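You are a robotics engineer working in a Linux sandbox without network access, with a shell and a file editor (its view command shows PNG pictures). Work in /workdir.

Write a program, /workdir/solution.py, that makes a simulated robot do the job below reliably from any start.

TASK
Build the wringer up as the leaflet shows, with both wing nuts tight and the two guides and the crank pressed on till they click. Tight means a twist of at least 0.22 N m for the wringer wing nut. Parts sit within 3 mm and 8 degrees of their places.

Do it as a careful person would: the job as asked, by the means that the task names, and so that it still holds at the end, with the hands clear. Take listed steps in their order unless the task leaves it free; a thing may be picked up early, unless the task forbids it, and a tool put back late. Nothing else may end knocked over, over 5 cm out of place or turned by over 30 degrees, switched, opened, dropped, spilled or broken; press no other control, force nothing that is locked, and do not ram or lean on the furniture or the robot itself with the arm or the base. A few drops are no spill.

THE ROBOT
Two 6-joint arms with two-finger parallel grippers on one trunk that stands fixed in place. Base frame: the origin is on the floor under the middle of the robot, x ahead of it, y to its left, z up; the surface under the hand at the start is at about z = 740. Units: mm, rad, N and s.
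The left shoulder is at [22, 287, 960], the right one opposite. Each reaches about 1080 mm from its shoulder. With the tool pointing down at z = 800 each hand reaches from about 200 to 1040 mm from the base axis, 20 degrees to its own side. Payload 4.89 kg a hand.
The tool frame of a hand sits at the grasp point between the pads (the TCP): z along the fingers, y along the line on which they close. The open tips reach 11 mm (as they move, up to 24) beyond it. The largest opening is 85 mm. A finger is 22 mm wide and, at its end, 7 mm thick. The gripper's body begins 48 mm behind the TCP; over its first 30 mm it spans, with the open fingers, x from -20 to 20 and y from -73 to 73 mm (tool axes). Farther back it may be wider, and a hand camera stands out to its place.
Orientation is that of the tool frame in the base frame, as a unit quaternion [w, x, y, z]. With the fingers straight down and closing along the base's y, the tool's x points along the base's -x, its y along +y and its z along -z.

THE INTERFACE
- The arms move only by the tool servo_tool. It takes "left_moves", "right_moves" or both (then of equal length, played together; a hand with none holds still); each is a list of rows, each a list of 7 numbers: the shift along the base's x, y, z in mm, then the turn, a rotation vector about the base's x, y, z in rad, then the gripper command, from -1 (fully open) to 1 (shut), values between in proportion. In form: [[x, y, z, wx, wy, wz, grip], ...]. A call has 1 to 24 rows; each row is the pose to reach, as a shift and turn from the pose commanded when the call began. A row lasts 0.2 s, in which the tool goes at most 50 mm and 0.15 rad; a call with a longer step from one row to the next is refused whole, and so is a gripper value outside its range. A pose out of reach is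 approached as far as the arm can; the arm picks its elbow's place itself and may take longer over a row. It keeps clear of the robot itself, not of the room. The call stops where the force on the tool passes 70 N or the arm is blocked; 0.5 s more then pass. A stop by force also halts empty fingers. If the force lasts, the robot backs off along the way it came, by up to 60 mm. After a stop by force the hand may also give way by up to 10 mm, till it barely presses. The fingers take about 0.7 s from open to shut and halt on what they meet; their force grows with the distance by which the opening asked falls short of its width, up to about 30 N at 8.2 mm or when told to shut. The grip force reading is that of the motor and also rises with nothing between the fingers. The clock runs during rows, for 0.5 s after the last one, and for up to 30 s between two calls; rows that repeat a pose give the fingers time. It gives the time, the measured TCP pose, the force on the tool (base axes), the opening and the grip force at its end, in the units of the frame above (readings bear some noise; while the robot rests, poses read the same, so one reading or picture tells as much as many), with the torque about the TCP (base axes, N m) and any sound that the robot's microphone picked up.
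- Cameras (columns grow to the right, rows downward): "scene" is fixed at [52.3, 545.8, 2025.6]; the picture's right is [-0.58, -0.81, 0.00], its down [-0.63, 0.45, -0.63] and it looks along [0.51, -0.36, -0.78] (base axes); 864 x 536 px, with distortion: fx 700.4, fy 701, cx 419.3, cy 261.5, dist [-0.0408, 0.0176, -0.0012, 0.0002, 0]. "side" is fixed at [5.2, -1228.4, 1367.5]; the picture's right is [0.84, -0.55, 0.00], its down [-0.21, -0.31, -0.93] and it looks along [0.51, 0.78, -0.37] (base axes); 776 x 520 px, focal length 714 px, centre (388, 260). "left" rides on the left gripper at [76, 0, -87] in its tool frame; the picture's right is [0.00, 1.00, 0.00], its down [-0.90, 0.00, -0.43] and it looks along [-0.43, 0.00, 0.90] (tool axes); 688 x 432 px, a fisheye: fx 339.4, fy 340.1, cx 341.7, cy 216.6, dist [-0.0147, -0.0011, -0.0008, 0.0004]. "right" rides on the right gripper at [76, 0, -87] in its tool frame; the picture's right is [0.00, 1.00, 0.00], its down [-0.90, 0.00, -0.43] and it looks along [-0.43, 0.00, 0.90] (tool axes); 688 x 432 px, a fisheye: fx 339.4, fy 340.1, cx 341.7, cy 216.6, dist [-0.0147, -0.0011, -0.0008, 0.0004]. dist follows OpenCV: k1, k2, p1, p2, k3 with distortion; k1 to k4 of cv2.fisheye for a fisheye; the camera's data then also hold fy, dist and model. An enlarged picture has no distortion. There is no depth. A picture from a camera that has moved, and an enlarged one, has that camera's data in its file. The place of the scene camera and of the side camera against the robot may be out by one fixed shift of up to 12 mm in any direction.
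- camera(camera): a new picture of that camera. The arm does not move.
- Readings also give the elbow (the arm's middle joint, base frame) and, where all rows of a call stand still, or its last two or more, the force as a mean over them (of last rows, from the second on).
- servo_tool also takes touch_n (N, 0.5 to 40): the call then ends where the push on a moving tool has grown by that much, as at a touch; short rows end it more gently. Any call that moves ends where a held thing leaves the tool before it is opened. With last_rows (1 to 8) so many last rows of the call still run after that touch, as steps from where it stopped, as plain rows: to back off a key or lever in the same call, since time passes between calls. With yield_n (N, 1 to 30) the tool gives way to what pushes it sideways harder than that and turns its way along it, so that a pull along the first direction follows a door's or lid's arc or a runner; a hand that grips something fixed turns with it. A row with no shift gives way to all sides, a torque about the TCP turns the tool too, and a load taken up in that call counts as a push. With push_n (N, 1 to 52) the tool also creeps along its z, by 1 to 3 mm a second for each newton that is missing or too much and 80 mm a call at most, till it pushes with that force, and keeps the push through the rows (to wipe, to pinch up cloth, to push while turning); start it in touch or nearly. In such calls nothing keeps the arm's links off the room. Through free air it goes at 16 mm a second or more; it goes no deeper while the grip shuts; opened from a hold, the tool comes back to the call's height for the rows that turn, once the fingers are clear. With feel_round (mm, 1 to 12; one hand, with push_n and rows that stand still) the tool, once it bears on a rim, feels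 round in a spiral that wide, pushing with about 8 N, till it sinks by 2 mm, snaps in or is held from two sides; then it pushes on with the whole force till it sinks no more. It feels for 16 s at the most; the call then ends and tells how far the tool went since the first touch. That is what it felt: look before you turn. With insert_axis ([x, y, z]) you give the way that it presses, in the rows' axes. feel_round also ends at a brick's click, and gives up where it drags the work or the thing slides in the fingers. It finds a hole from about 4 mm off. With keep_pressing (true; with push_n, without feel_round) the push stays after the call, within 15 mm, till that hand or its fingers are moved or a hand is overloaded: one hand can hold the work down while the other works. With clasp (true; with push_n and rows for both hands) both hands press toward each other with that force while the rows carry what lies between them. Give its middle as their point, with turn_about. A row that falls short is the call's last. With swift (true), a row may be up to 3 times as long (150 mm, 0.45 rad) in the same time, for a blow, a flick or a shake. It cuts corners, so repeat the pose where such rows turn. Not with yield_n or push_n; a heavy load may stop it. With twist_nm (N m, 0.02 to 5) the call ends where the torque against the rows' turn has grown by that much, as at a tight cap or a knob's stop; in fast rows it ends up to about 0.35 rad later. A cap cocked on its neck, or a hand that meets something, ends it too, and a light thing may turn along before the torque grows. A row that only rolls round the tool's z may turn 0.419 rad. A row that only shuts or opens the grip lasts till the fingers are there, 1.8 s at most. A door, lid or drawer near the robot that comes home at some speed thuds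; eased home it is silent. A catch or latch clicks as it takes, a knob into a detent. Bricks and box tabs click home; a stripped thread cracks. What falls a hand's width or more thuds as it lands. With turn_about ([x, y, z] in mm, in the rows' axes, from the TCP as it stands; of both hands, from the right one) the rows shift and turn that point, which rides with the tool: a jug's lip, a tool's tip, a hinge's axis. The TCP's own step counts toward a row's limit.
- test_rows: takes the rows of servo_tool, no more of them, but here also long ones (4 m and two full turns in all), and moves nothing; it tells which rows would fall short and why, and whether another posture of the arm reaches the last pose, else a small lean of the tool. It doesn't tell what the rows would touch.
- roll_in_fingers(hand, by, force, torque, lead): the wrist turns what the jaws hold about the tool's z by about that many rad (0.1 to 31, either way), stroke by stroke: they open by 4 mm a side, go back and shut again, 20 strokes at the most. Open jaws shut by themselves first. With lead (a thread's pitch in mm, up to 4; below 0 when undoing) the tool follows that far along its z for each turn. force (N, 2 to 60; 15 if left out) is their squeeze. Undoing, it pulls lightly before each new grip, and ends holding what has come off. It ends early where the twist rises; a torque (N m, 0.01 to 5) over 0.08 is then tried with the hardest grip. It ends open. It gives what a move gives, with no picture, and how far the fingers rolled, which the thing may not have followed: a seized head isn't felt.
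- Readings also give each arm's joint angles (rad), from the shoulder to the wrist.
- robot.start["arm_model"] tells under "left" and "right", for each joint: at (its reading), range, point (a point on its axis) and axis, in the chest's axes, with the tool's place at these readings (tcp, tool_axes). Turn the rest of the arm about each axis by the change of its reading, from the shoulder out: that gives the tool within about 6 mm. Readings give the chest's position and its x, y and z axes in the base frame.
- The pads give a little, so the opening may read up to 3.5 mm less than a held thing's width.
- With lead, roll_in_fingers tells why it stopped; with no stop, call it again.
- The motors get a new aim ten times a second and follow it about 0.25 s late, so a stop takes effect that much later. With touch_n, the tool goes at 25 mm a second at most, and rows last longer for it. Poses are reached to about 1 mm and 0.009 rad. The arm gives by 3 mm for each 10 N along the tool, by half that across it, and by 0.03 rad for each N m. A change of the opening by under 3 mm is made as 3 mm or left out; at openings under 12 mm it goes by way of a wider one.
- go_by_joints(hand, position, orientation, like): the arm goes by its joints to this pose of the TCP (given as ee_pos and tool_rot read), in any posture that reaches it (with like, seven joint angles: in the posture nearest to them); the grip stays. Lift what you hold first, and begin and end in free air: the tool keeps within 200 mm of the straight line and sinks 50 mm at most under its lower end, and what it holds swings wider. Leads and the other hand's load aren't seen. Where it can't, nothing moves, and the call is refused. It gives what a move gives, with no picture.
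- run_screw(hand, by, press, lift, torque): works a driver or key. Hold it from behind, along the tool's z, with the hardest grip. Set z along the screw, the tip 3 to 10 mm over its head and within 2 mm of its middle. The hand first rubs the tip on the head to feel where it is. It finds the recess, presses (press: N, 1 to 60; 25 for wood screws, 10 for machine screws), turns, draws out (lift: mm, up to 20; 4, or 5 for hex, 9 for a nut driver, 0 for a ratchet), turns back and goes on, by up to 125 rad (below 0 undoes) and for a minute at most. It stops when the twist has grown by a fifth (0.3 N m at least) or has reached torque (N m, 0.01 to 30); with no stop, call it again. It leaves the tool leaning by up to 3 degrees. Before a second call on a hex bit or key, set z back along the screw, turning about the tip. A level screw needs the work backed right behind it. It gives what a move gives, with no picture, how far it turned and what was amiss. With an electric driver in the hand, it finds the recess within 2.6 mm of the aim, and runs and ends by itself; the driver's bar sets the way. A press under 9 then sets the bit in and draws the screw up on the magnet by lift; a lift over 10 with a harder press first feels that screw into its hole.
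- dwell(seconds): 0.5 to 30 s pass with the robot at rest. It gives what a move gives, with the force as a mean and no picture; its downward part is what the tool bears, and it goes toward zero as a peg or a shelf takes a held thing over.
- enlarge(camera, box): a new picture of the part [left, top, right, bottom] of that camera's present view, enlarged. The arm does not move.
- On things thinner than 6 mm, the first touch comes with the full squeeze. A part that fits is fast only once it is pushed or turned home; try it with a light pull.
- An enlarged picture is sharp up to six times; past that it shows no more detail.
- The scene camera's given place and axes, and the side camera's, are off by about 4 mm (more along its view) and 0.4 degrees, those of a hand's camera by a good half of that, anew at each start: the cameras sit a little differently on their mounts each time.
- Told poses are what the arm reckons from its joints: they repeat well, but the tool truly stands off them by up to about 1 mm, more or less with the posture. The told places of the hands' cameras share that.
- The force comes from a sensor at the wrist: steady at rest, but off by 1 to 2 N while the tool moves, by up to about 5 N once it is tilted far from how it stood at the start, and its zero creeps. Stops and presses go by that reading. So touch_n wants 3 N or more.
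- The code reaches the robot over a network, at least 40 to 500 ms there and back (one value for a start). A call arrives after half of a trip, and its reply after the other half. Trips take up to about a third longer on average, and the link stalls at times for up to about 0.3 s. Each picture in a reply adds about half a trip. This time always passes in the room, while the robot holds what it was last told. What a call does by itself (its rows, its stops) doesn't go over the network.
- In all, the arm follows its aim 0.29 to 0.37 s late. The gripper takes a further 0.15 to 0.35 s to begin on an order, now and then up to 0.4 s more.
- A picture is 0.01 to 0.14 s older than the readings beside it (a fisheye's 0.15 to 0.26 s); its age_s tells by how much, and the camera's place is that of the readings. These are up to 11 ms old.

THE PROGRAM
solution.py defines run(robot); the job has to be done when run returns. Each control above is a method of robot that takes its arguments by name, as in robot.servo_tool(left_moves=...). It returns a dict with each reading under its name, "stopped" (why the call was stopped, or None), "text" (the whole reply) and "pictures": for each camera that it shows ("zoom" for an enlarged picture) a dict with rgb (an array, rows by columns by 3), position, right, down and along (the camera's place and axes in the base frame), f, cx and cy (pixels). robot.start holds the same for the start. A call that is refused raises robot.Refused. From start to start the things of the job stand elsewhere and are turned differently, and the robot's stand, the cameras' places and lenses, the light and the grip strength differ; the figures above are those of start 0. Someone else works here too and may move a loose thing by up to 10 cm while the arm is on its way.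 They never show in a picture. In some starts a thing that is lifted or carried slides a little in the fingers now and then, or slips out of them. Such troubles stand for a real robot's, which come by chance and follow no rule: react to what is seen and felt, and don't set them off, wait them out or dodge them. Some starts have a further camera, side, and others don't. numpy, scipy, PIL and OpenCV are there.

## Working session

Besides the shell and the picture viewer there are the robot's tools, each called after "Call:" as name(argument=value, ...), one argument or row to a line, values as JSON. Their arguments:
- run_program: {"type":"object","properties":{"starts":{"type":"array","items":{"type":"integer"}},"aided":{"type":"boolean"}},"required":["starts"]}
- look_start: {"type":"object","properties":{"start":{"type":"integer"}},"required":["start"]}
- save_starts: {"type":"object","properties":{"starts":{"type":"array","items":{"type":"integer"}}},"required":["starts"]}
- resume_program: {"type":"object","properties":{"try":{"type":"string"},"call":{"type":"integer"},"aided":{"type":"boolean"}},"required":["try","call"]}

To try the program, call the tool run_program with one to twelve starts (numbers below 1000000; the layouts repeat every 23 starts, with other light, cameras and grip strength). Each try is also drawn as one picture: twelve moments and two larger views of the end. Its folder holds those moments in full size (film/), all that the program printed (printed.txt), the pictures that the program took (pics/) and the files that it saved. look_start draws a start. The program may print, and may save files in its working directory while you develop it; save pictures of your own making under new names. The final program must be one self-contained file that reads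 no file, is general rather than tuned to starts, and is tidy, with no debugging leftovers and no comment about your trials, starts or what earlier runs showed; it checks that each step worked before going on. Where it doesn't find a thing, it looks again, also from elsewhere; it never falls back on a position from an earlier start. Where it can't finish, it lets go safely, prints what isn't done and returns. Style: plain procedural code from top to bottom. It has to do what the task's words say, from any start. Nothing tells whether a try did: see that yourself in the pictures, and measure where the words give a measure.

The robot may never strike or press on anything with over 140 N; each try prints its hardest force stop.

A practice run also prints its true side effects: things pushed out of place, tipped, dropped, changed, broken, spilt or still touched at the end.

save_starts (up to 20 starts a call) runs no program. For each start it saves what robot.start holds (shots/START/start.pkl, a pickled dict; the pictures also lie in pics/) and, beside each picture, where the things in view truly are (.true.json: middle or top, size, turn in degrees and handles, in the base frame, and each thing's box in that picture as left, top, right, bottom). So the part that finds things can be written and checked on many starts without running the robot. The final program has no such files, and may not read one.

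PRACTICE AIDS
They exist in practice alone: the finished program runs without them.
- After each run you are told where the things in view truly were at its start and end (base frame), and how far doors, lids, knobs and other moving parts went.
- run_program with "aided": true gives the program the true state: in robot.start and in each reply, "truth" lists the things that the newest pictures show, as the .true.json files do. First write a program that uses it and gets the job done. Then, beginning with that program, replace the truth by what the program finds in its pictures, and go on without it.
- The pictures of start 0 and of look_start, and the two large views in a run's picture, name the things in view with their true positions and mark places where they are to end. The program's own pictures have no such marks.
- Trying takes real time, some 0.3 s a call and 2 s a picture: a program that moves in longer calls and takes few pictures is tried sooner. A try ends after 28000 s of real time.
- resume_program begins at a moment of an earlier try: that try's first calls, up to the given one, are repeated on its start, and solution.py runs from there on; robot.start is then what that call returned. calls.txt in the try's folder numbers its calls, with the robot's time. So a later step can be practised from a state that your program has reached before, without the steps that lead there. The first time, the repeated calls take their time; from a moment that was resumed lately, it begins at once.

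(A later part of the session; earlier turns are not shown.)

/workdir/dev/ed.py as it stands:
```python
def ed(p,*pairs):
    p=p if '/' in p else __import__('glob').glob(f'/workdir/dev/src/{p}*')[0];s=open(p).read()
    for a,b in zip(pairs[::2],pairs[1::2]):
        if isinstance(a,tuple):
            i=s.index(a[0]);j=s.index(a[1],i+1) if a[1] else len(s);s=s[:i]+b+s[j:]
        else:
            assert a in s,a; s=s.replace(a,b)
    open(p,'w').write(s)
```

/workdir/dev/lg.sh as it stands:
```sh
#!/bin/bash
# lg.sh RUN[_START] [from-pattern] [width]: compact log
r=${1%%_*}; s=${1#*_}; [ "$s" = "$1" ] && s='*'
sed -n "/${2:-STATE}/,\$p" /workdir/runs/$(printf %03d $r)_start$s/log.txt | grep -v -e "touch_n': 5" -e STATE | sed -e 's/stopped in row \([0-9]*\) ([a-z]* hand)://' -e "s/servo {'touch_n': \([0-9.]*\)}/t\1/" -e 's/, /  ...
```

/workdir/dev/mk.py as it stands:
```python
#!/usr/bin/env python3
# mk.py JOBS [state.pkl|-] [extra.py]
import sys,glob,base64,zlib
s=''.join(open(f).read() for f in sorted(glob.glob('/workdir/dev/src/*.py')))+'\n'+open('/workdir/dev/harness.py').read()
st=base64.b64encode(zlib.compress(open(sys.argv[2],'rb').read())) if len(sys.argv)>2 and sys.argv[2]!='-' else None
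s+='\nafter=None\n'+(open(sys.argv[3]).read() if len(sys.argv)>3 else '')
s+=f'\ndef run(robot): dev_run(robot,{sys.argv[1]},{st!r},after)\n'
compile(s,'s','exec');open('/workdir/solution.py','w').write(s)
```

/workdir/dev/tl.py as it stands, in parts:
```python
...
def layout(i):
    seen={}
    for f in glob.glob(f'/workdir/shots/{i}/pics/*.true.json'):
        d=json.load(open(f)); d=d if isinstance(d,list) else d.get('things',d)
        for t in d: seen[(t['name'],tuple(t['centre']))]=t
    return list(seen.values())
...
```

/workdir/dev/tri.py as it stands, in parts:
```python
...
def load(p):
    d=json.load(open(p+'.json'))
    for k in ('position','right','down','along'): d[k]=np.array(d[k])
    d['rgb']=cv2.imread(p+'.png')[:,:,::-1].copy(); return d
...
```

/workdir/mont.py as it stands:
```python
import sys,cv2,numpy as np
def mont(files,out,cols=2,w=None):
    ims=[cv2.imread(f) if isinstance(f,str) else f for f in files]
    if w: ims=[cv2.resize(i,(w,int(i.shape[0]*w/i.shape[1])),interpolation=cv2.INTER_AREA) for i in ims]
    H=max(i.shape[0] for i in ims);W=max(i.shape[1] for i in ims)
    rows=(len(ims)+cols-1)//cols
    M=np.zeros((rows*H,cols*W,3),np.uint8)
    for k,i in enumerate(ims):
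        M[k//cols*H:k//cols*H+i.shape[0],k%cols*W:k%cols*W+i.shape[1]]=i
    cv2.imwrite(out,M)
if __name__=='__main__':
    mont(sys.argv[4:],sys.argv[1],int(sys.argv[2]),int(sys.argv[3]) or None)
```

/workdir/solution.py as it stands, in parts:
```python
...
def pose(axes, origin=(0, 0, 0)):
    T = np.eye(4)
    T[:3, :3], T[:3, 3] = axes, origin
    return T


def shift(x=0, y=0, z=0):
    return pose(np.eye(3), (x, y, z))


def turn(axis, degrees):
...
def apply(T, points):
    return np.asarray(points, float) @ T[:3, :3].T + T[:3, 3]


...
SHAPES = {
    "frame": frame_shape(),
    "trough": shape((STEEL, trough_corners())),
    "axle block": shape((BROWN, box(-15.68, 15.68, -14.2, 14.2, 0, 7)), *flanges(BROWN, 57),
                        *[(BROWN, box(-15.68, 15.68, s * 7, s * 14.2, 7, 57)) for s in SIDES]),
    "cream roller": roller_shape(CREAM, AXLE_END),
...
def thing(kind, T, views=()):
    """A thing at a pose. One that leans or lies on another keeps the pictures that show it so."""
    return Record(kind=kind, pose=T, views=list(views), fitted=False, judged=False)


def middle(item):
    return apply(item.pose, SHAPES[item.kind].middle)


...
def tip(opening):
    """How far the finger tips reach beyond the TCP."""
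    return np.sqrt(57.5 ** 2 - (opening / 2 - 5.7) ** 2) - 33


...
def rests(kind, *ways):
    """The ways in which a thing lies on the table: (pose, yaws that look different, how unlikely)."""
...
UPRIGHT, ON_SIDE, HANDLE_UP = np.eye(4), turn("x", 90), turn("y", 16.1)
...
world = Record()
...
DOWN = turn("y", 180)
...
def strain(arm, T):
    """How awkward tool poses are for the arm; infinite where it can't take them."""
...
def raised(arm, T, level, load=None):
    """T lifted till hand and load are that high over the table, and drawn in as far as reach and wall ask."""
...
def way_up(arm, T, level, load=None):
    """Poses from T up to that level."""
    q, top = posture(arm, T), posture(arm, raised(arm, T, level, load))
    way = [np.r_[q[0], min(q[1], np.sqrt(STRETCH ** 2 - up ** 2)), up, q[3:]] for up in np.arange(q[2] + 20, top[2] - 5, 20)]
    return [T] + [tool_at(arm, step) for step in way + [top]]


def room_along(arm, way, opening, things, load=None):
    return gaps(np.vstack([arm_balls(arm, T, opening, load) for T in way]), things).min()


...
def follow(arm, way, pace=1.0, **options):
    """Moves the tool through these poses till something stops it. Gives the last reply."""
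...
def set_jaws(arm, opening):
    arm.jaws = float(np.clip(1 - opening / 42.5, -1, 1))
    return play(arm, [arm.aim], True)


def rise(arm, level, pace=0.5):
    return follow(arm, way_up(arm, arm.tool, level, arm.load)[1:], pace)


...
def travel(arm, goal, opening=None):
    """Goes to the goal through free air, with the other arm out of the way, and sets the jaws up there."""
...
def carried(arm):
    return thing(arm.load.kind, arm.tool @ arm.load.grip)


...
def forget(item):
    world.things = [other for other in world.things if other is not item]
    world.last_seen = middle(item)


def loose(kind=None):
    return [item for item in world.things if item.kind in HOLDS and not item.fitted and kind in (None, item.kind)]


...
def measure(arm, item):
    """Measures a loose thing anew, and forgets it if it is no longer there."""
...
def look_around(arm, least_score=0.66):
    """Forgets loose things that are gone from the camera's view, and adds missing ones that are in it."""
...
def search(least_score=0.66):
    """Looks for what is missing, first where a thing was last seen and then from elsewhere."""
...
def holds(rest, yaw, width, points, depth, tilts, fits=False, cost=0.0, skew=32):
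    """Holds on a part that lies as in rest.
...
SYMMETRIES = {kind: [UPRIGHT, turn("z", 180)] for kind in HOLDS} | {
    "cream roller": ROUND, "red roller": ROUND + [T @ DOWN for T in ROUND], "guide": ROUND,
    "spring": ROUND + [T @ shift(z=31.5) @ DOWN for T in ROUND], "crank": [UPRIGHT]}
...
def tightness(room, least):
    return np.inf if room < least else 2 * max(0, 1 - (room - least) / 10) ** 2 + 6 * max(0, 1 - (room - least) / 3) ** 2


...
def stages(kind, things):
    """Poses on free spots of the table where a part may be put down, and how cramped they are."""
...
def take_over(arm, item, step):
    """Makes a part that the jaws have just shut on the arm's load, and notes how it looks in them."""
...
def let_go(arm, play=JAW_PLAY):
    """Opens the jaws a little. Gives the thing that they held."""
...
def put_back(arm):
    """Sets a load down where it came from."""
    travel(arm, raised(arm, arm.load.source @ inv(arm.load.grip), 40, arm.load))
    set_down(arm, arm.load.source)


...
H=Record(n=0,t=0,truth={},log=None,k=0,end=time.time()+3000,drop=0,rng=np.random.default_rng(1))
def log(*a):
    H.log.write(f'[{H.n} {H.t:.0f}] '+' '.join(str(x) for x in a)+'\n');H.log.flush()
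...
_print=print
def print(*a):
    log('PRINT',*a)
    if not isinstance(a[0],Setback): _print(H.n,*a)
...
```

```bash
cd /workdir; sed -n '/===== 11/,$p' runs/027_start28/log.txt | sed -e 's/stopped in row \([0-9]*\) ([a-z]* hand)://' -e "s/servo {'touch_n': \([0-9.]*\)}/t\1/" -e 's/, / /g' -e 's/  */ /g' -e 's/\[ /[/g' -e 's/ \]/]/g' -e 's/array//g' -e 's/^\[\([0-9]*\) [0-9]*\]/\1/' | grep -v PICK | cut -c1-150 | head -100
```

```text
386 ===== 11 wing nut
392 measure wing nut 0.97 [1. 0.99] [-1.83 -2.07 0. 0. -0. 0.63] true [0.7 -0.4 -0.2]
393 t5 [783.4 -328.5 770.0] F [-0.2 0.2 0.2] M [-0.06 0.01 -0.01] w 44.0 
394 measure wing nut 0.98 [1. 1.] [-0.09 0.27 0. 0. -0. -0.12] true [0.6 -0.1 -0.2]
395 t5 [782.9 -327.5 765.8] F [-0.5 -0.2 0.7] M [-0.01 -0.03 -0.02] w 44.0 
396 t3 [782.9 -327.7 762.9] F [-0.9 0.0 0.4] M [-0.03 -0.09 -0.03] w 44.0 TOUCH
398 shut 34.0
399 take 0.87 [-0.48 0.18 -1.15 -0.07 0. 0.09] w 34.0 true [0.7 -0.2 -0.2]
404 load wing nut 0.69 [1. 0.98] [0. 0. 0. 0. 0. 0.] w 34.0 F [-0.3 -0.3 -0.4] true [0.3 0.2 0.5]
406 t3 [648.5 -11.6 764.7] F [-0.9 -0.5 0.9] M [0.07 -0.1 0.0] w 34.0 TOUCH
407 let go wing nut [-192.2 95.03 7.9] tilt [-49.4 -29.]
409 measure wing nut 0.71 [1. 0.99] [1.49 -3.72 -0. 0. 0. -3.58] true [-0.8 -0.2 0.8]
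412 measure wing nut 0.68 [1. 0.97] [-0.15 -0.23 -0. 0. -0. -2.29] true [-1.1 -0.1 0.8]
413 t5 [642.6 -16.3 771.3] F [-1.1 0.2 0.9] M [-0.11 -0.07 -0.04] w 43.5 
414 recognise ['wing nut'] 0.87 ('wing nut' ([651. -14. 748.]) ([-0.7 -0.9 0.8]) ([-0.33 0.95 -0.])) 
414 measure wing nut 0.86 [1. 0.99] [-0.21 0.23 -0.04 16.81 8.88 7.36] true [-0.7 -0.9 0.8]
415 t5 [645.3 -21.2 768.3] F [0.1 1.5 0.6] M [-0.2 0.01 -0.07] w 43.5 TOUCH
415 PRINT the fingers met something on the way to the wing nut
418 measure wing nut 0.87 [1. 0.97] [0.41 0.26 -0. -0. 0. -0.07] true [-0.3 -0.7 0.8]
419 t5 [642.7 -16.1 770.7] F [-0.7 0.6 0.9] M [-0.14 -0.01 -0.05] w 43.5 
420 measure wing nut 0.86 [1. 0.99] [-0.48 -0.26 -0. 0. 0. 0.02] true [-0.8 -0.9 0.8]
421 t5 [642.0 -16.5 767.0] F [-1.1 0.9 1.0] M [-0.19 -0.06 -0.08] w 43.5 
422 t3 [642.2 -16.6 764.6] F [-1.2 1.3 1.6] M [-0.21 -0.08 -0.08] w 43.5 TOUCH
424 shut 0.0
425 PRINT the fingers did not get the wing nut
428 recognise ['wing nut'] 0.83 ('wing nut' ([662. 27. 748.]) ([0.2 -0.6 0.8]) ([0.33 0.95 -0.])) 
428 PRINT the wing nut is not where it was
434 measure wing nut 0.86 [1. 0.94] [-0.15 1.46 0. 0. -0. -0.05] true [0.1 0.8 0.8]
435 t5 [653.4 35.3 771.5] F [-1.6 2.4 -0.6] M [-0.34 -0.18 0.04] w 42.8 
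436 measure wing nut 0.87 [1. 0.96] [-0.61 0.47 0. -0. -0. 0.04] true [-0.5 1.3 0.8]
437 t5 [653.0 36.2 767.1] F [-1.6 2.3 -0.4] M [-0.31 -0.15 0.02] w 42.8 
438 t3 [652.8 36.1 764.7] F [-1.1 2.0 0.2] M [-0.32 -0.11 0.02] w 42.8 TOUCH
440 shut 14.8
441 PRINT the fingers did not get the wing nut
444 recognise ['wing nut'] 0.87 ('wing nut' ([691. -16. 748.]) ([0.6 0.8 0.8]) ([0.33 0.95 -0.])) 
444 PRINT the wing nut is not where it was
450 measure wing nut 0.85 [1. 0.99] [-0.05 -1.49 0. -0. 0. -0.66] true [0.4 -0.8 0.8]
451 t5 [698.6 -22.6 771.3] F [-1.3 0.6 -2.0] M [-0.01 -0.08 -0.07] w 44.0 
452 measure wing nut 0.89 [1. 1.] [0.67 -0.6 -0. 0. -0. -0.14] true [1.1 -1.4 0.8]
453 t5 [698.8 -23.6 766.9] F [-0.9 0.4 -1.3] M [-0.01 -0.03 -0.06] w 44.0 
454 t3 [698.9 -23.7 764.4] F [-0.5 -0.1 -1.1] M [0.09 0.06 -0.07] w 44.5 TOUCH
456 shut 16.8
457 PRINT the fingers did not get the wing nut
460 recognise ['wing nut'] 0.86 ('wing nut' ([700. -13. 748.]) ([1.1 -0.5 0.8]) ([0.33 0.95 0.])) 
460 measure wing nut 0.33 [1. 0.99] [13.65 8.14 0. -0. 0. -31.7] true [1.1 -0.5 0.8]
460 PRINT the wing nut lies otherwise than planned for
463 measure wing nut 0.85 [1. 0.98] [-0.01 -0.3 -0. -0. -0. 0.25] true [1.1 -0.8 0.8]
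464 t5 [704.4 -20.9 771.2] F [0.2 -0.1 -1.4] M [0.05 0.07 -0.03] w 44.0 
465 measure wing nut 0.88 [1. 0.99] [-0.23 -0.19 -0. -0. -0. -0.25] true [0.9 -1. 0.8]
466 t5 [703.6 -21.3 767.5] F [-0.2 0.8 -1.4] M [-0.06 0.04 -0.06] w 44.0 
467 t3 [703.7 -21.2 764.4] F [-0.7 1.1 -1.0] M [-0.09 -0.01 -0.06] w 44.0 TOUCH
469 shut 0.0
470 PRINT the fingers did not get the wing nut
473 recognise ['wing nut'] 0.87 ('wing nut' ([719. 12. 748.]) ([0.5 -1.6 0.8]) ([0.33 0.95 0.])) 
473 PRINT the wing nut is not where it was
479 measure wing nut 0.89 [1. 0.93] [0.33 1.71 0. 0. 0. -0.6] true [0.8 0.1 0.8]
480 t5 [723.3 14.0 769.0] F [-0.1 0.6 0.6] M [-0.1 -0.01 0.01] w 43.5 
481 measure wing nut 0.88 [1. 0.99] [-0.79 -0.31 -0. 0. 0. 0.48] true [0.1 -0.2 0.8]
482 t5 [722.6 13.5 764.7] F [-0.2 -0.2 0.5] M [0.02 -0.01 0.01] w 43.5 
483 t3 [722.4 13.5 762.2] F [-0.4 0.2 1.2] M [-0.02 -0.02 0.03] w 43.5 TOUCH
485 shut 33.2
486 take 0.45 [-0.66 -1.17 -0.26 -0.12 0.01 1.66] w 33.2 true [0.4 -0.8 0.8]
490 load wing nut 0.77 [1. 0.77] [0. 0. 0. 0. 0. 0.] w 33.2 F [0.3 0.1 -0.3] true [-0.7 -0.1 0.4]
492 t3 [649.0 -12.8 771.9] F [-7.6 3.4 21.0] M [0.36 0.47 0.05] w 21.2 TOUCH
492 PRINT the wing nut slipped out of the fingers
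499 missing ['wing nut']
504 servo {} [634.9 139.9 1298.1] F [-0.3 0.6 -0.8] M [-0.08 -0.04 0.0] w 85.2 heard: thud thud thud
506 missing ['wing nut']
510 missing ['wing nut']
513 missing ['wing nut']
516 missing ['wing nut']
520 missing ['wing nut']
522 missing ['wing nut']
524 missing ['wing nut']
526 missing ['wing nut']
528 missing ['wing nut']
533 missing ['wing nut']
535 missing ['wing nut']
537 missing ['wing nut']
539 missing ['wing nut']
541 missing ['wing nut']
544 missing ['wing nut']
549 missing ['wing nut']
553 missing ['wing nut']
556 missing ['wing nut']
559 missing ['wing nut']
563 missing ['wing nut']
565 missing ['wing nut']
567 missing ['wing nut']
569 missing ['wing nut']
571 missing ['wing nut']
576 missing ['wing nut']
578 missing ['wing nut']
580 missing ['wing nut']
582 missing ['wing nut']
584 missing ['wing nut']
587 missing ['wing nut']
592 missing ['wing nut']
596 missing ['wing nut']
599 missing ['wing nut']
```

```bash
cd /workdir; for s in 36 37 75; do echo == $s; grep -h -e RESULT runs/027_start$s/log.txt | cut -d' ' -f4- | tr '\n' ';'; echo; dev/lg.sh 27_$s '===== 99' 150 | awk '/=====/{p=($0~/wing nut/)} p' | grep -e PRINT -e PICK -e shut -e DROP -e recogn -e 'let go' -e SHOVE| head -24; done
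```

```text
== 36
wing nut OK 1 4;cream roller OK 1 1;pressure block OK 1 3;yoke OK 1 1;axle block OK 1 1;wing nut NOWAY 0 3;spring OK 0 0;guide OK 1 1;axle block OK 0 0;pressure block OK 1 1;red roller OK 0 0;spring OK 1 1;wing nut OK 1 1;guide OK 0 0;trough OK 1 1;wing nut NOWAY 0 0;
73 PICK wing nut [938. -330. 748.] right 8.6 k 0 [[0.0 0.0 -93.0] [0.0 -0.0 -5.0] [30.0 -3.0 -6.0] [-44.0 46.0 -36.0] [0.0 -0.0 -75.0] [-0.0 -0.0 -1.0
85 shut 33.9
87 DROP wing nut [933. -326. 985.]
88 PRINT the wing nut slipped out of the fingers
93 recognise ['wing nut'] 0.88 ('wing nut' ([951. -274. 748.]) ([-1.2 -2. 0.8]) ([0.33 0.95 -0.])) 
93 PICK wing nut [951. -274. 748.] right 12.1 k 0 [[1.0 1.0 59.0] [1.0 0.0 4.0] [-38.0 -2.0 3.0] [52.0 6.0 4.0] [0.0 0.0 5.0] [-0.0 -0.0 -1.0]]
105 shut 17.6
106 PRINT the fingers did not get the wing nut
106 PICK wing nut [952. -272. 748.] right 12.2 k 0 [[1.0 1.0 59.0] [1.0 0.0 4.0] [-38.0 -2.0 3.0] [52.0 6.0 4.0] [0.0 0.0 5.0] [-0.0 -0.0 -1.0]]
109 recognise ['wing nut'] 0.88 ('wing nut' ([955. -260. 746.]) ([-0.7 -0.2 -0.7]) ([-0. 0.86 -0.52])) 
109 PRINT the wing nut is not where it was
109 SHOVE wing nut [955. -260. 746.] right 3.1 [-27. -47. 0.] 0 to [930. -304. 746.]
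111 shut 0.0
125 recognise ['wing nut'] 0.91 ('wing nut' ([943. -274. 748.]) ([-2. -2.3 0.8]) ([-0.33 0.95 -0.])) 
125 PICK wing nut [943. -274. 748.] right 9.9 k 0 [[-4.0 6.0 -59.0] [-3.0 -6.0 62.0] [26.0 -15.0 -27.0] [-44.0 46.0 -36.0] [0.0 -0.0 -75.0] [-0.0 -0.0
134 shut 18.5
143 let go wing nut [-114.61 49.76 7.69] tilt [-56.4 9.8]
302 PICK wing nut [723. -101. 748.] right 3.4 k 0 [[26.0 -15.0 -27.0] [-32.0 54.0 -52.0] [0.0 -0.0 -84.0] [-0.0 -0.0 -1.0]]
307 recognise ['wing nut'] 0.89 ('wing nut' ([723. -101. 748.]) ([-1.4 -1. 0.8]) ([-0.33 0.95 0.])) 
310 PRINT the fingers met something on the way to the wing nut
310 PICK wing nut [723. -101. 748.] right 3.4 k 0 [[26.0 -15.0 -28.0] [-32.0 54.0 -52.0] [0.0 -0.0 -84.0] [-0.0 -0.0 -1.0]]
319 shut 14.8
320 PRINT the fingers did not get the wing nut
320 PICK wing nut [723. -101. 748.] right 4.3 k 0 [[33.0 -19.0 153.0] [16.0 50.0 70.0] [0.0 0.0 64.0] [-0.0 -0.0 -1.0]]
== 37
wing nut OK 1 4;red roller OK 1 1;feed board OK 1 1;crank OK 1 1;wing nut OK 1 2;axle block OK 1 1;axle block OK 1 1;trough OK 1 1;spring OK 1 1;cream roller OK 1 3;wing nut OK 1 1;yoke OK 1 1;guide OK 1 1;guide OK 1 1;pressure block OK 1 1;spring OK 0 0;crank OK 1 1;wing nut OK 0 0;pressure block OK 1 1;yoke OK 1 1;wing nut OK 0 0;spring OK 1 1;red roller OK 1 1;wing nut OK 1 3;guide OK 2 2;guide NOWAY 1 3;
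75 PICK wing nut [746. -468. 748.] right 3.1 k 0 [[28.0 -11.0 -19.0] [-50.0 39.0 -28.0] [0.0 -0.0 -60.0] [-0.0 0.0 -8.0]]
86 shut 34.0
87 DROP wing nut [736. -462. 805.]
88 PRINT the wing nut slipped out of the fingers
93 recognise ['wing nut'] 0.92 ('wing nut' ([736. -461. 748.]) ([-0.2 0.5 0.8]) ([-0. 1. -0.])) 
93 PICK wing nut [736. -461. 748.] right 3.1 k 0 [[20.0 -23.0 -46.0] [-50.0 39.0 -28.0] [0.0 -0.0 -60.0] [-0.0 0.0 -8.0]]
100 recognise ['wing nut'] 0.85 ('wing nut' ([736. -461. 748.]) ([-0.3 1.2 0.8]) ([-0.33 0.95 -0.])) 
101 PRINT the fingers met something on the way to the wing nut
101 PICK wing nut [736. -461. 748.] right 3.1 k 0 [[21.0 -22.0 -44.0] [-50.0 39.0 -28.0] [0.0 -0.0 -60.0] [-0.0 0.0 -8.0]]
110 shut 0.0
111 PRINT the fingers did not get the wing nut
111 PICK wing nut [735. -461. 748.] right 3.4 k 0 [[26.0 -28.0 136.0] [49.0 21.0 18.0] [0.0 0.0 20.0] [-0.0 0.0 -8.0]]
115 recognise ['wing nut'] 0.85 ('wing nut' ([748. -474. 749.]) ([-0.3 0.1 0.4]) ([0. -0. 1.])) 
115 PRINT the wing nut is not where it was
115 PICK wing nut [748. -474. 749.] right 2.3 k 0 [[0.0 -0.0 -56.0] [0.0 -0.0 -0.0] [0.0 -0.0 -0.0] [-0.0 0.0 -8.0]]
123 shut 34.0
131 let go wing nut [99.58 -229.85 -0.09] tilt [0.1 0.2]
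242 PICK wing nut [950. -281. 749.] right 2.3 k 0 [[-0.0 -0.0 -0.0] [0.0 -0.0 -88.0] [0.0 -0.0 -88.0] [-0.0 0.0 -8.0]]
251 shut 34.0
252 DROP wing nut [950. -280. 799.]
253 PRINT the wing nut slipped out of the fingers
258 recognise ['wing nut'] 0.94 ('wing nut' ([950. -280. 749.]) ([-0.3 0.8 0.4]) ([-0. 0. 1.])) 
258 PICK wing nut [950. -280. 749.] right 2.3 k 0 [[0.0 0.0 -1.0] [0.0 -0.0 -88.0] [0.0 -0.0 -88.0] [-0.0 0.0 -8.0]]
265 recognise ['wing nut'] 0 None 
== 75
wing nut OK 0 0;guide OK 1 1;
70 PICK wing nut [863. -564. 748.] right 3.4 k 0 [[-24.0 18.0 145.0] [43.0 46.0 -143.0] [0.0 0.0 41.0] [-0.0 -0.0 -1.0]]
82 shut 33.9
88 let go wing nut [10.57 -403.94 7.46] tilt [24.4 -51.8]
```

```bash
cd /workdir/dev; cat > e15.py <<'E'
N='wing nut'
def corner_holds(rest,point,theta,ahead,low):
    """wing-tip hold: lowest pad corner 'ahead' of the point (towards the nut's top) and 'low' below it"""
    out=[]
    for flip in (0,180):
        c=np.cos(np.radians(theta));s=np.sin(np.radians(theta))
        off=0 if theta==0 else 11*c-ahead
        tool=shift(*point)@inv(rest)@turn('z',90)@shift(off,0,11*s-low)@turn('y',-theta)@turn('z',flip)@DOWN@shift(z=-tip(33.6))
        out.append(Record(tool=tool,width=33.6,fits=False,skew=0,cost=0))
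    return out
def rolled_level(item): return item.pose
def rest_of(it):
    u=it.pose[2,:3]
    return 'up' if u[2]>.9 else 'down' if u[2]<-.9 else 'tipped' if u[2]<-.3 else 'rolled' if abs(u[0])>.2 else 'level'
def canon(it):
    if it.pose[2,1]<0: it.pose=it.pose@turn('z',180)
    return it
def refind(arm,near):
    for t in loose(N):
        if t is not H.other: forget(t)
    travel(arm,raised(arm,shift(near[0]+10,near[1],900)@DOWN,0),60)
    for s in (0,.66,.5):
        world.last_seen=near
        search(s) if s else look_around(arm)
        c=[t for t in loose(N) if t is not H.other]
        if c: return canon(c[0])
def stepfor(it,hs,play=10):
    c=[(strain(a,it.pose@S@h.tool)+4*(it.pose@S@h.tool)[2,2],a,S,h) for a in world.arms for S in SYMMETRIES[N][:1] for h in hs]
    cost,a,S,h=min(c,key=lambda e:e[0])
    return Record(arm=a,hold=h,grasp=S@h.tool,opening=h.width+play,cost=cost) if cost<np.inf else None
def grab(it,st,feel):
    a=st.arm;planned=it.pose
    travel(a,raised(a,it.pose@st.grasp,60),st.opening)
    follow(a,[shift(z=14)@it.pose@st.grasp]);measure(a,it)
    follow(a,[shift(z=14)@it.pose@st.grasp,shift(z=2 if feel else 0)@it.pose@st.grasp],touch_n=5)
    if feel:
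        follow(a,[shift(z=-7)@a.aim],.03,touch_n=3);z=a.tool[2,3]-(it.pose@st.grasp)[2,3];log('felt',round(z,1))
        follow(a,[shift(z=(tip(a.opening)-tip(st.hold.width))*a.tool[2,2])@a.tool])
    set_jaws(a,0);w=a.opening
    if abs(w-st.hold.width)>2.5: set_jaws(a,st.opening);rise(a,60);return w,None
    take_over(a,it,st);rise(a,60,.4);return w,a.opening
def lay(a,T):
    travel(a,raised(a,T@inv(a.load.grip),20,a.load));w=a.opening
    follow(a,[shift(z=-6)@T@inv(a.load.grip)],.05,touch_n=3)
    log('low',round(apply(carried(a).pose,SHAPES[N].corners)[:,2].min()-740,1))
    let_go(a);rise(a,60);return w
def ground(spot,yaw,rest): return shift(spot[0],spot[1],740)@turn('z',yaw)@rests(N,(rest,1,0))[0][0]
def best_yaw(arms,spot,rest,tools):
    return min(((strain(a,ground(spot,y,rest)@t)+tightness(room_along(a,way_up(a,ground(spot,y,rest)@t,100),50,[t for t in world.things if t.kind!=N]),3) if strain(a,ground(spot,y,rest)@t)<np.inf else np.inf,y) for a in arms for y in range(0,360,15) for t in tools))
def after():
    H.end=time.time()+1150
    rng=np.random.default_rng(int(time.time()*1000)%2**31)
    it,H.other=sorted(loose(N),key=lambda t:middle(t)[0]);canon(it)
    spot=middle(thing(N,stages(N,world.things)[0][0]));arm=world.arms[0 if spot[1]>0 else 1];log('spot',spot)
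    AX=holds(ON_SIDE,0,18,[(0,0,9)],6.5,(0,7,15,22))
    tests=[('q',b,t) for b in (8,13,18) for t in (0,38)]+[('tip',u,t) for u,t in ((13,45),(15,53))]
    todo=[tests[i] for _ in range(9) for i in rng.permutation(len(tests))];placed=False
    while True:
        kind,b,theta=todo[0]
        try:
            r=rest_of(it);s=np.sign(it.pose[2,0]);log('=====',r,middle(it).round())
            if not placed or r in('up','down','level') or r=='tipped' and kind=='q':
                hs={'up':holds(UPRIGHT,90,33.6,[(0,0,13)],9,(20,)),'down':holds(turn('x',180),90,33.6,[(0,0,13)],4.5,(20,)),'tipped':holds(turn('x',121),90,33.6,[(0,0,12)],4,(0,))}.get(r)
                if not hs: hs=holds(ON_SIDE@turn('z',s*19*(r=='rolled')),0,18,[(0,0,9)],6.5,(0,7,15,22))
                st=stepfor(it,hs);w,w2=grab(it,st,False);log('RESULT move',r,w,w2)
                if w2:
                    T=corner_holds(ON_SIDE,(0,0,13),max(theta,1),0,6)
                    yaw=best_yaw([arm],spot,ON_SIDE,[h.tool for h in T])[1]
                    rest=ON_SIDE if r not in('up','down') else turn('x',70 if r=='up' else 110)
                    c=[(strain(st.arm,G@inv(st.arm.load.grip))+abs(d)/10+5*(G@inv(st.arm.load.grip))[2,2],k,G) for k,(d,S) in enumerate(product(range(-180,180,15),SYMMETRIES[N])) for G in [ground(spot,yaw+d,rest)@S]]
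                    lay(st.arm,min(c)[2]);placed=r in('level','rolled','tipped')
                    if r in('level','rolled'): world.robot.dwell(seconds=15);it=refind(arm,spot);log('RESULT axial put',rest_of(it));continue
            elif kind=='tip' and r=='rolled':
                L=it.pose@turn('z',-s*19)@shift(s*2.5)
                T=min((L@shift(0,10,b+11)@inv(ON_SIDE)@turn('z',90+f)@DOWN@shift(z=-tip(21)) for f in (0,180)),key=lambda T:strain(arm,T))
                travel(arm,T,21);follow(arm,[shift(z=-17)@arm.aim],.05,touch_n=4);z=arm.tool[2,3]-tip(21)-740
                follow(arm,[T],.1);rise(arm,60);it=refind(arm,spot);log('RESULT tip',b,round(z,1),rest_of(it))
                if rest_of(it)!='tipped': todo.pop(0);placed=False
                continue
            else:
                todo.pop(0);placed=False
                hs=corner_holds(ON_SIDE@turn('z',s*(19-b)),(0,0,13),theta,1,7.6-(16.8+10)*np.sin(np.radians(b))) if kind=='q' else corner_holds(turn('x',121),(0,0,13),theta,0.5,4)
                st=stepfor(it,hs,6)
                if not st: log('RESULT noreach');continue
                w,w2=grab(it,st,True);res=w3=None
                if w2:
                    for res in range(0,60,8):
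                        c,y=best_yaw([st.arm],spot,turn('x',res),[inv(st.arm.load.grip)])
                        if c<np.inf: break
                    w3=lay(st.arm,ground(spot,y,turn('x',res)))
                it=refind(arm,spot);log('RESULT',kind,b,theta,'w',w,w2,w3,'res',res,rest_of(it));continue
        except Setback as e: log('RESULT setback',kind,b,theta,e);placed=False
        for a in world.arms:
            if a.load: put_back(a)
        it=refind(arm,spot)
E
python3 - <<'E'
from ed import ed
ed('07','''        lane = rim[abs(rim @ aside - share * (rim @ aside).max()) < 5]
        point = middle(item) + (lane @ ahead).min() * ahead + share * (rim @ aside).max() * aside
''','''        line = np.interp(share, (-1, 1), ((rim @ aside).min(), (rim @ aside).max()))
        point = middle(item) + (rim[abs(rim @ aside - line) < 5] @ ahead).min() * ahead + line * aside
''')
E
./mk.py '[]' - e15.py; python3 - <<'E'
exec(open('/workdir/solution.py').read())
for th in (0,38):
  for s,b in ((1,13),):
    h=corner_holds(ON_SIDE@turn('z',s*(19-b)),(0,0,13),th,1,7.6-(26.8)*np.sin(np.radians(b)))[0]
    P=rests(N,(ON_SIDE@turn('z',s*19),1,0))[0][0];_print(P[2,:3]);T=P@h.tool
    _print(th,T[:3,2],apply(T,[(x,y,tip(33.6)) for x in(-11,11) for y in(-16.8,16.8)]),apply(P,[(16.8,0,13),(-16.8,0,13),(0,0,0)]))
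E
python3 - <<'E'
import sys;sys.path.insert(0,'/workdir/dev')
from tl import *
for i in range(20): print(i,[t['centre'][:2] for t in layout(i) if 'nut' in t['name']])
E
```

```text
[0.33 0.95 0.  ]
0 [ 0.22  0.   -0.97] [[ 16.72   7.4   10.  ]
 [-16.02   7.4    2.44]
 [ 16.72 -14.6   10.  ]
 [-16.02 -14.6    2.44]] [[ 15.88  -3.6   13.22]
 [-15.88  -3.6    2.29]
 [  0.     9.4    7.76]]
[0.33 0.95 0.  ]
38 [ 0.18  0.62 -0.77] [[ 13.68  12.74  23.2 ]
 [-19.06  12.74  15.64]
 [ 16.72  -4.6   10.  ]
 [-16.02  -4.6    2.44]] [[ 15.88  -3.6   13.22]
 [-15.88  -3.6    2.29]
 [  0.     9.4    7.76]]
0 [[721.0, -486.0], [704.0, -268.0]]
1 [[946.0, -226.0], [703.0, -235.0]]
2 [[938.0, -344.0], [621.0, -186.0]]
3 [[957.0, -129.0], [689.0, -499.0]]
4 [[822.0, -117.0], [914.0, -154.0]]
5 [[782.0, -330.0], [867.0, -510.0]]
6 [[700.0, -619.0], [864.0, -563.0]]
7 [[630.0, -105.0], [707.0, -129.0]]
8 [[1020.0, 295.0], [1016.0, -15.0]]
9 [[621.0, -434.0], [839.0, -307.0]]
10 [[755.0, -53.0], [1007.0, -174.0]]
11 [[870.0, -109.0], [701.0, -149.0]]
12 [[721.0, -284.0], [756.0, -206.0]]
13 [[915.0, -413.0], [940.0, -329.0]]
14 [[746.0, -468.0], [705.0, -375.0]]
15 [[762.0, -304.0], [927.0, -269.0]]
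16 [[661.0, -230.0], [926.0, -257.0]]
17 [[940.0, -477.0], [862.0, -521.0]]
18 [[739.0, -327.0], [713.0, -246.0]]
19 [[639.0, -346.0], [668.0, -146.0]]
```

Call:
run_program(
  starts=[60,41,98,69],
  aided=true,
)

```text
start 60: the program ran to its end; ended at 1610 s after 780 calls; force stops 0; side effects: none; picture: runs/028_start60/film.png
truly, at the start (base frame, mm): drip trough middle [731.0, -68.0, 752.0], turned 97.0 degrees; forked axle block middle [649.0, -78.0, 768.0], turned 165.0 degrees; forked axle block middle [674.0, -208.0, 768.0], turned 73.0 degrees; cream driven roller middle [658.0, 266.0, 766.0], turned 180.0 degrees; red top roller middle [732.0, 280.0, 766.0], turned 0.0 degrees; pale pressure block middle [966.0, -107.0, 760.0], turned 83.0 degrees; pale pressure block middle [689.0, -282.0, 760.0], turned 18.0 degrees; steel coil spring middle [922.0, -196.0, 756.0], turned 177.0 degrees; steel coil spring middle [877.0, -281.0, 756.0], turned -174.0 degrees; green top yoke middle [844.0, 279.0, 746.0], turned -85.0 degrees; beech feed board middle [952.0, 259.0, 746.0], turned 94.0 degrees; wringer wing nut middle [746.0, -468.0, 748.0], turned -123.0 degrees; wringer wing nut middle [705.0, -375.0, 748.0], turned -115.0 degrees; black cloth guide middle [1117.0, -312.0, 751.0], turned -87.0 degrees; black cloth guide middle [999.0, -376.0, 751.0], turned -60.0 degrees; wringer crank middle [901.0, -365.0, 753.0], turned -14.0 degrees
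truly, at the end (base frame, mm): drip trough middle [731.0, -68.0, 752.0], turned 97.0 degrees; forked axle block middle [649.0, -78.0, 768.0], turned 165.0 degrees; forked axle block middle [674.0, -208.0, 768.0], turned 73.0 degrees; cream driven roller middle [658.0, 266.0, 766.0], turned 180.0 degrees; red top roller middle [732.0, 280.0, 766.0], turned 0.0 degrees; pale pressure block middle [966.0, -107.0, 760.0], turned 83.0 degrees; pale pressure block middle [689.0, -282.0, 760.0], turned 18.0 degrees; steel coil spring middle [922.0, -196.0, 756.0], turned 177.0 degrees; steel coil spring middle [877.0, -281.0, 756.0], turned -174.0 degrees; green top yoke middle [844.0, 279.0, 746.0], turned -85.0 degrees; beech feed board middle [952.0, 259.0, 746.0], turned 94.0 degrees; wringer wing nut middle [746.0, -468.0, 748.0], turned -123.0 degrees; wringer wing nut middle [711.0, -600.0, 747.0], turned -119.0 degrees; black cloth guide middle [1117.0, -312.0, 751.0], turned -87.0 degrees; black cloth guide middle [999.0, -376.0, 751.0], turned -60.0 degrees; wringer crank middle [901.0, -365.0, 753.0], turned -14.0 degrees
780 [('dev_run', 1932), ('after', 2019), ('refind', 1968), ('travel', 806), ('follow', 770), ('play', 747), ('f', 1826)] TimeoutError()
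780 real 1292 cpu 60

start 41: the program ran to its end; ended at 1213 s after 867 calls; force stops 0; side effects: wringer nut1 is still touched; picture: runs/028_start41/film.png
truly, at the start (base frame, mm): drip trough middle [681.0, -46.0, 752.0], turned -70.0 degrees; forked axle block middle [718.0, -183.0, 768.0], turned 123.0 degrees; forked axle block middle [654.0, -483.0, 768.0], turned -74.0 degrees; cream driven roller middle [658.0, 366.0, 766.0], turned 180.0 degrees; red top roller middle [732.0, 380.0, 766.0], turned 0.0 degrees; pale pressure block middle [685.0, 171.0, 760.0], turned -84.0 degrees; pale pressure block middle [871.0, -150.0, 760.0], turned 114.0 degrees; steel coil spring middle [675.0, -406.0, 756.0], turned -16.0 degrees; steel coil spring middle [997.0, -285.0, 756.0], turned 171.0 degrees; green top yoke middle [815.0, 341.0, 746.0], turned -94.0 degrees; beech feed board middle [955.0, 417.0, 746.0], turned 124.0 degrees; wringer wing nut middle [739.0, -327.0, 748.0], turned 24.0 degrees; wringer wing nut middle [713.0, -246.0, 748.0], turned -159.0 degrees; black cloth guide middle [800.0, -287.0, 751.0], turned 132.0 degrees; black cloth guide middle [800.0, -372.0, 751.0], turned 56.0 degrees; wringer crank middle [978.0, -190.0, 753.0], turned -21.0 degrees
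truly, at the end (base frame, mm): drip trough middle [681.0, -46.0, 752.0], turned -70.0 degrees; forked axle block middle [719.0, -177.0, 769.0], turned 123.0 degrees; forked axle block middle [654.0, -483.0, 768.0], turned -74.0 degrees; cream driven roller middle [658.0, 366.0, 766.0], turned 180.0 degrees; red top roller middle [732.0, 380.0, 766.0], turned 0.0 degrees; pale pressure block middle [685.0, 171.0, 760.0], turned -84.0 degrees; pale pressure block middle [871.0, -150.0, 760.0], turned 114.0 degrees; steel coil spring middle [675.0, -406.0, 756.0], turned -16.0 degrees; steel coil spring middle [997.0, -285.0, 756.0], turned 171.0 degrees; green top yoke middle [815.0, 341.0, 746.0], turned -94.0 degrees; beech feed board middle [955.0, 417.0, 746.0], turned 124.0 degrees; wringer wing nut middle [739.0, -327.0, 748.0], turned 24.0 degrees; wringer wing nut middle [542.0, 409.0, 757.0], turned 119.0 degrees; black cloth guide middle [800.0, -287.0, 751.0], turned 132.0 degrees; black cloth guide middle [800.0, -372.0, 751.0], turned 56.0 degrees; wringer crank middle [978.0, -190.0, 753.0], turned -21.0 degrees
73), ('follow', 773), ('follow', 773), ('follow', 773), ('follow', 773), ('follow', 773), ('follow', 773), ('follow', 773), ('follow', 773), ('follow', 773), ('follow', 773), ('follow', 773), ('follow', 773), ('follow', 773), ('follow', 773), ('follow', 773), ('follow', 773), ('follow', 773), ('follow', 773), ('follow', 773), ('follow', 773), ('follow', 773), ('follow', 773), ('follow', 773), ('follow', 773), ('follow', 773), ('follow', 773), ('follow', 773), ('follow', 773), ('follow', 773), ('follow', 773), ('follow', 773), ('follow', 773), ('follow', 773), ('follow', 773), ('follow', 773), ('follow', 773), ('follow', 773), ('follow', 773), ('follow',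 773), ('follow', 773), ('follow', 773), ('follow', 773), ('follow', 773), ('follow', 773), ('follow', 773), ('follow', 773), ('follow', 773), ('follow', 773), ('follow', 773), ('follow', 773), ('follow', 773), ('follow', 773), ('follow', 773), ('follow', 773), ('follow', 773), ('follow', 773), ('follow', 773), ('follow', 773), ('follow', 773), ('follow', 773), ('follow', 773), ('follow', 773), ('follow', 773), ('follow', 773), ('follow', 773), ('follow', 773), ('follow', 773), ('follow', 773), ('follow', 773), ('follow', 773), ('follow', 773), ('follow', 773), ('follow', 773), ('follow', 773), ('follow', 773), ('follow', 773), ('follow', 773), ('follow', 773), ('follow', 773), ('follow', 773), ('follow', 773), ('follow', 773), ('follow', 773), ('follow', 773), ('follow', 773), ('follow', 773), ('follow', 773), ('follow', 773), ('follow', 773), ('follow', 773), ('follow', 773), ('follow', 773), ('follow', 773), ('follow', 773), ('follow', 773), ('follow', 773), ('follow', 773), ('follow', 773), ('follow', 773), ('follow', 773), ('follow', 773), ('follow', 773), ('follow', 773), ('follow', 773), ('follow', 773), ('follow', 773), ('follow', 773), ('follow', 773), ('follow', 773), ('follow', 773), ('follow', 773), ('follow', 773), ('follow', 773), ('follow', 773), ('follow', 773), ('follow', 773), ('follow', 773), ('follow', 773), ('follow', 773), ('follow', 773), ('follow', 773), ('follow', 773), ('follow', 773), ('follow', 773), ('follow', 773), ('follow', 773), ('follow', 773), ('follow', 773), ('follow', 773), ('follow', 773), ('follow', 773), ('follow', 773), ('follow', 773), ('follow', 773), ('follow', 773), ('follow', 773), ('follow', 773), ('follow', 773), ('follow', 773), ('follow', 773), ('follow', 773), ('follow', 773), ('follow', 770), ('play', 747), ('f', 1826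)] TimeoutError()
867 real 1282 cpu 28

start 98: the program ran to its end; ended at 1207 s after 820 calls; force stops 0; side effects: wringer nut0 is still touched; picture: runs/028_start98/film.png
truly, at the start (base frame, mm): drip trough middle [680.0, -243.0, 752.0], turned 77.0 degrees; forked axle block middle [777.0, -521.0, 768.0], turned -89.0 degrees; forked axle block middle [968.0, -372.0, 768.0], turned 151.0 degrees; cream driven roller middle [658.0, 166.0, 766.0], turned 180.0 degrees; red top roller middle [732.0, 180.0, 766.0], turned 0.0 degrees; pale pressure block middle [775.0, -677.0, 760.0], turned -87.0 degrees; pale pressure block middle [637.0, -436.0, 760.0], turned -150.0 degrees; steel coil spring middle [965.0, -441.0, 756.0], turned -156.0 degrees; steel coil spring middle [650.0, -377.0, 756.0], turned -159.0 degrees; green top yoke middle [836.0, 155.0, 746.0], turned -93.0 degrees; beech feed board middle [939.0, 178.0, 746.0], turned 104.0 degrees; wringer wing nut middle [700.0, -619.0, 748.0], turned -132.0 degrees; wringer wing nut middle [864.0, -563.0, 748.0], turned 25.0 degrees; black cloth guide middle [698.0, -421.0, 751.0], turned -29.0 degrees; black cloth guide middle [935.0, -497.0, 751.0], turned -149.0 degrees; wringer crank middle [858.0, -402.0, 753.0], turned 16.0 degrees
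truly, at the end (base frame, mm): drip trough middle [680.0, -243.0, 752.0], turned 77.0 degrees; forked axle block middle [777.0, -521.0, 768.0], turned -89.0 degrees; forked axle block middle [968.0, -372.0, 768.0], turned 151.0 degrees; cream driven roller middle [658.0, 166.0, 766.0], turned 180.0 degrees; red top roller middle [732.0, 180.0, 766.0], turned 0.0 degrees; pale pressure block middle [775.0, -677.0, 760.0], turned -87.0 degrees; pale pressure block middle [637.0, -436.0, 760.0], turned -150.0 degrees; steel coil spring middle [965.0, -441.0, 756.0], turned -156.0 degrees; steel coil spring middle [650.0, -377.0, 756.0], turned -159.0 degrees; green top yoke middle [836.0, 155.0, 746.0], turned -93.0 degrees; beech feed board middle [939.0, 178.0, 746.0], turned 104.0 degrees; wringer wing nut middle [633.0, 351.0, 751.0], turned 105.0 degrees; wringer wing nut middle [864.0, -563.0, 748.0], turned 25.0 degrees; black cloth guide middle [698.0, -421.0, 751.0], turned -29.0 degrees; black cloth guide middle [935.0, -497.0, 751.0], turned -149.0 degrees; wringer crank middle [858.0, -402.0, 753.0], turned 16.0 degrees
73), ('follow', 773), ('follow', 773), ('follow', 773), ('follow', 773), ('follow', 773), ('follow', 773), ('follow', 773), ('follow', 773), ('follow', 773), ('follow', 773), ('follow', 773), ('follow', 773), ('follow', 773), ('follow', 773), ('follow', 773), ('follow', 773), ('follow', 773), ('follow', 773), ('follow', 773), ('follow', 773), ('follow', 773), ('follow', 773), ('follow', 773), ('follow', 773), ('follow', 773), ('follow', 773), ('follow', 773), ('follow', 773), ('follow', 773), ('follow', 773), ('follow', 773), ('follow', 773), ('follow', 773), ('follow', 773), ('follow', 773), ('follow', 773), ('follow', 773), ('follow', 773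), ('follow', 773), ('follow', 773), ('follow', 773), ('follow', 773), ('follow', 773), ('follow', 773), ('follow', 773), ('follow', 773), ('follow', 773), ('follow', 773), ('follow', 773), ('follow', 773), ('follow', 773), ('follow', 773), ('follow', 773), ('follow', 773), ('follow', 773), ('follow', 773), ('follow', 773), ('follow', 773), ('follow', 773), ('follow', 773), ('follow', 773), ('follow', 773), ('follow', 773), ('follow', 773), ('follow', 773), ('follow', 773), ('follow', 773), ('follow', 773), ('follow', 773), ('follow', 773), ('follow', 773), ('follow', 773), ('follow', 773), ('follow', 773), ('follow', 773), ('follow', 773), ('follow', 773), ('follow', 773), ('follow', 773), ('follow', 773), ('follow', 773), ('follow', 773), ('follow', 773), ('follow', 773), ('follow', 773), ('follow', 773), ('follow', 773), ('follow', 773), ('follow', 773), ('follow', 773), ('follow', 773), ('follow', 773), ('follow', 773), ('follow', 773), ('follow', 773), ('follow', 773), ('follow', 773), ('follow', 773), ('follow', 773), ('follow', 773), ('follow', 773), ('follow', 773), ('follow', 773), ('follow', 773), ('follow', 773), ('follow', 773), ('follow', 773), ('follow', 773), ('follow', 773), ('follow', 773), ('follow', 773), ('follow', 773), ('follow', 773), ('follow', 773), ('follow', 773), ('follow', 773), ('follow', 773), ('follow', 773), ('follow', 773), ('follow', 773), ('follow', 773), ('follow', 773), ('follow', 773), ('follow', 773), ('follow', 773), ('follow', 773), ('follow', 773), ('follow', 773), ('follow', 773), ('follow', 773), ('follow', 773), ('follow', 773), ('follow', 773), ('follow', 773), ('follow', 773), ('follow', 773), ('follow', 773), ('follow', 773), ('follow', 773), ('follow', 773), ('follow', 773), ('follow', 773), ('follow', 770), ('play', 747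), ('f', 1826)] TimeoutError()
820 real 1289 cpu 25

start 69: the program ran to its end; ended at 1088 s after 959 calls; force stops 0; side effects: wringer nut1 is still touched; picture: runs/028_start69/film.png
truly, at the start (base frame, mm): drip trough middle [661.0, -141.0, 752.0], turned -128.0 degrees; forked axle block middle [623.0, -443.0, 768.0], turned -36.0 degrees; forked axle block middle [736.0, -375.0, 768.0], turned -90.0 degrees; cream driven roller middle [658.0, 216.0, 766.0], turned 180.0 degrees; red top roller middle [732.0, 230.0, 766.0], turned 0.0 degrees; pale pressure block middle [650.0, -588.0, 760.0], turned 0.0 degrees; pale pressure block middle [640.0, -296.0, 760.0], turned 146.0 degrees; steel coil spring middle [838.0, -505.0, 756.0], turned -66.0 degrees; steel coil spring middle [736.0, -609.0, 756.0], turned 119.0 degrees; green top yoke middle [855.0, 189.0, 746.0], turned -100.0 degrees; beech feed board middle [973.0, 87.0, 746.0], turned -90.0 degrees; wringer wing nut middle [721.0, -486.0, 748.0], turned -129.0 degrees; wringer wing nut middle [704.0, -268.0, 748.0], turned 29.0 degrees; black cloth guide middle [1088.0, -178.0, 751.0], turned 150.0 degrees; black cloth guide middle [871.0, -576.0, 751.0], turned 166.0 degrees; wringer crank middle [836.0, -311.0, 753.0], turned 17.0 degrees
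truly, at the end (base frame, mm): drip trough middle [661.0, -141.0, 752.0], turned -128.0 degrees; forked axle block middle [623.0, -443.0, 768.0], turned -36.0 degrees; forked axle block middle [736.0, -375.0, 768.0], turned -90.0 degrees; cream driven roller middle [658.0, 216.0, 766.0], turned 180.0 degrees; red top roller middle [732.0, 230.0, 766.0], turned 0.0 degrees; pale pressure block middle [650.0, -588.0, 760.0], turned 0.0 degrees; pale pressure block middle [640.0, -296.0, 760.0], turned 146.0 degrees; steel coil spring middle [838.0, -505.0, 756.0], turned -66.0 degrees; steel coil spring middle [736.0, -609.0, 756.0], turned 119.0 degrees; green top yoke middle [855.0, 189.0, 746.0], turned -100.0 degrees; beech feed board middle [973.0, 87.0, 746.0], turned -90.0 degrees; wringer wing nut middle [721.0, -486.0, 748.0], turned -129.0 degrees; wringer wing nut middle [605.0, 371.0, 753.0], turned -72.0 degrees; black cloth guide middle [1088.0, -178.0, 751.0], turned 150.0 degrees; black cloth guide middle [871.0, -576.0, 751.0], turned 166.0 degrees; wringer crank middle [836.0, -311.0, 753.0], turned 17.0 degrees
73), ('follow', 773), ('follow', 773), ('follow', 773), ('follow', 773), ('follow', 773), ('follow', 773), ('follow', 773), ('follow', 773), ('follow', 773), ('follow', 773), ('follow', 773), ('follow', 773), ('follow', 773), ('follow', 773), ('follow', 773), ('follow', 773), ('follow', 773), ('follow', 773), ('follow', 773), ('follow', 773), ('follow', 773), ('follow', 773), ('follow', 773), ('follow', 773), ('follow', 773), ('follow', 773), ('follow', 773), ('follow', 773), ('follow', 773), ('follow', 773), ('follow', 773), ('follow', 773), ('follow', 773), ('follow', 773), ('follow', 773), ('follow', 773), ('follow', 773), ('follow', 773),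 ('follow', 773), ('follow', 773), ('follow', 773), ('follow', 773), ('follow', 773), ('follow', 773), ('follow', 773), ('follow', 773), ('follow', 773), ('follow', 773), ('follow', 773), ('follow', 773), ('follow', 773), ('follow', 773), ('follow', 773), ('follow', 773), ('follow', 773), ('follow', 773), ('follow', 773), ('follow', 773), ('follow', 773), ('follow', 773), ('follow', 773), ('follow', 773), ('follow', 773), ('follow', 773), ('follow', 773), ('follow', 773), ('follow', 773), ('follow', 773), ('follow', 773), ('follow', 773), ('follow', 773), ('follow', 773), ('follow', 773), ('follow', 773), ('follow', 773), ('follow', 773), ('follow', 773), ('follow', 773), ('follow', 773), ('follow', 773), ('follow', 773), ('follow', 773), ('follow', 773), ('follow', 773), ('follow', 773), ('follow', 773), ('follow', 773), ('follow', 773), ('follow', 773), ('follow', 773), ('follow', 773), ('follow', 773), ('follow', 773), ('follow', 773), ('follow', 773), ('follow', 773), ('follow', 773), ('follow', 773), ('follow', 773), ('follow', 773), ('follow', 773), ('follow', 773), ('follow', 773), ('follow', 773), ('follow', 773), ('follow', 773), ('follow', 773), ('follow', 773), ('follow', 773), ('follow', 773), ('follow', 773), ('follow', 773), ('follow', 773), ('follow', 773), ('follow', 773), ('follow', 773), ('follow', 773), ('follow', 773), ('follow', 773), ('follow', 773), ('follow', 773), ('follow', 773), ('follow', 773), ('follow', 773), ('follow', 773), ('follow', 773), ('follow', 773), ('follow', 773), ('follow', 773), ('follow', 773), ('follow', 773), ('follow', 773), ('follow', 773), ('follow', 773), ('follow', 773), ('follow', 773), ('follow', 773), ('follow', 773), ('follow', 773), ('follow', 773), ('follow', 773), ('follow', 773), ('follow', 770), ('play', 747),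 ('f', 1826)] TimeoutError()
959 real 1274 cpu 26
```

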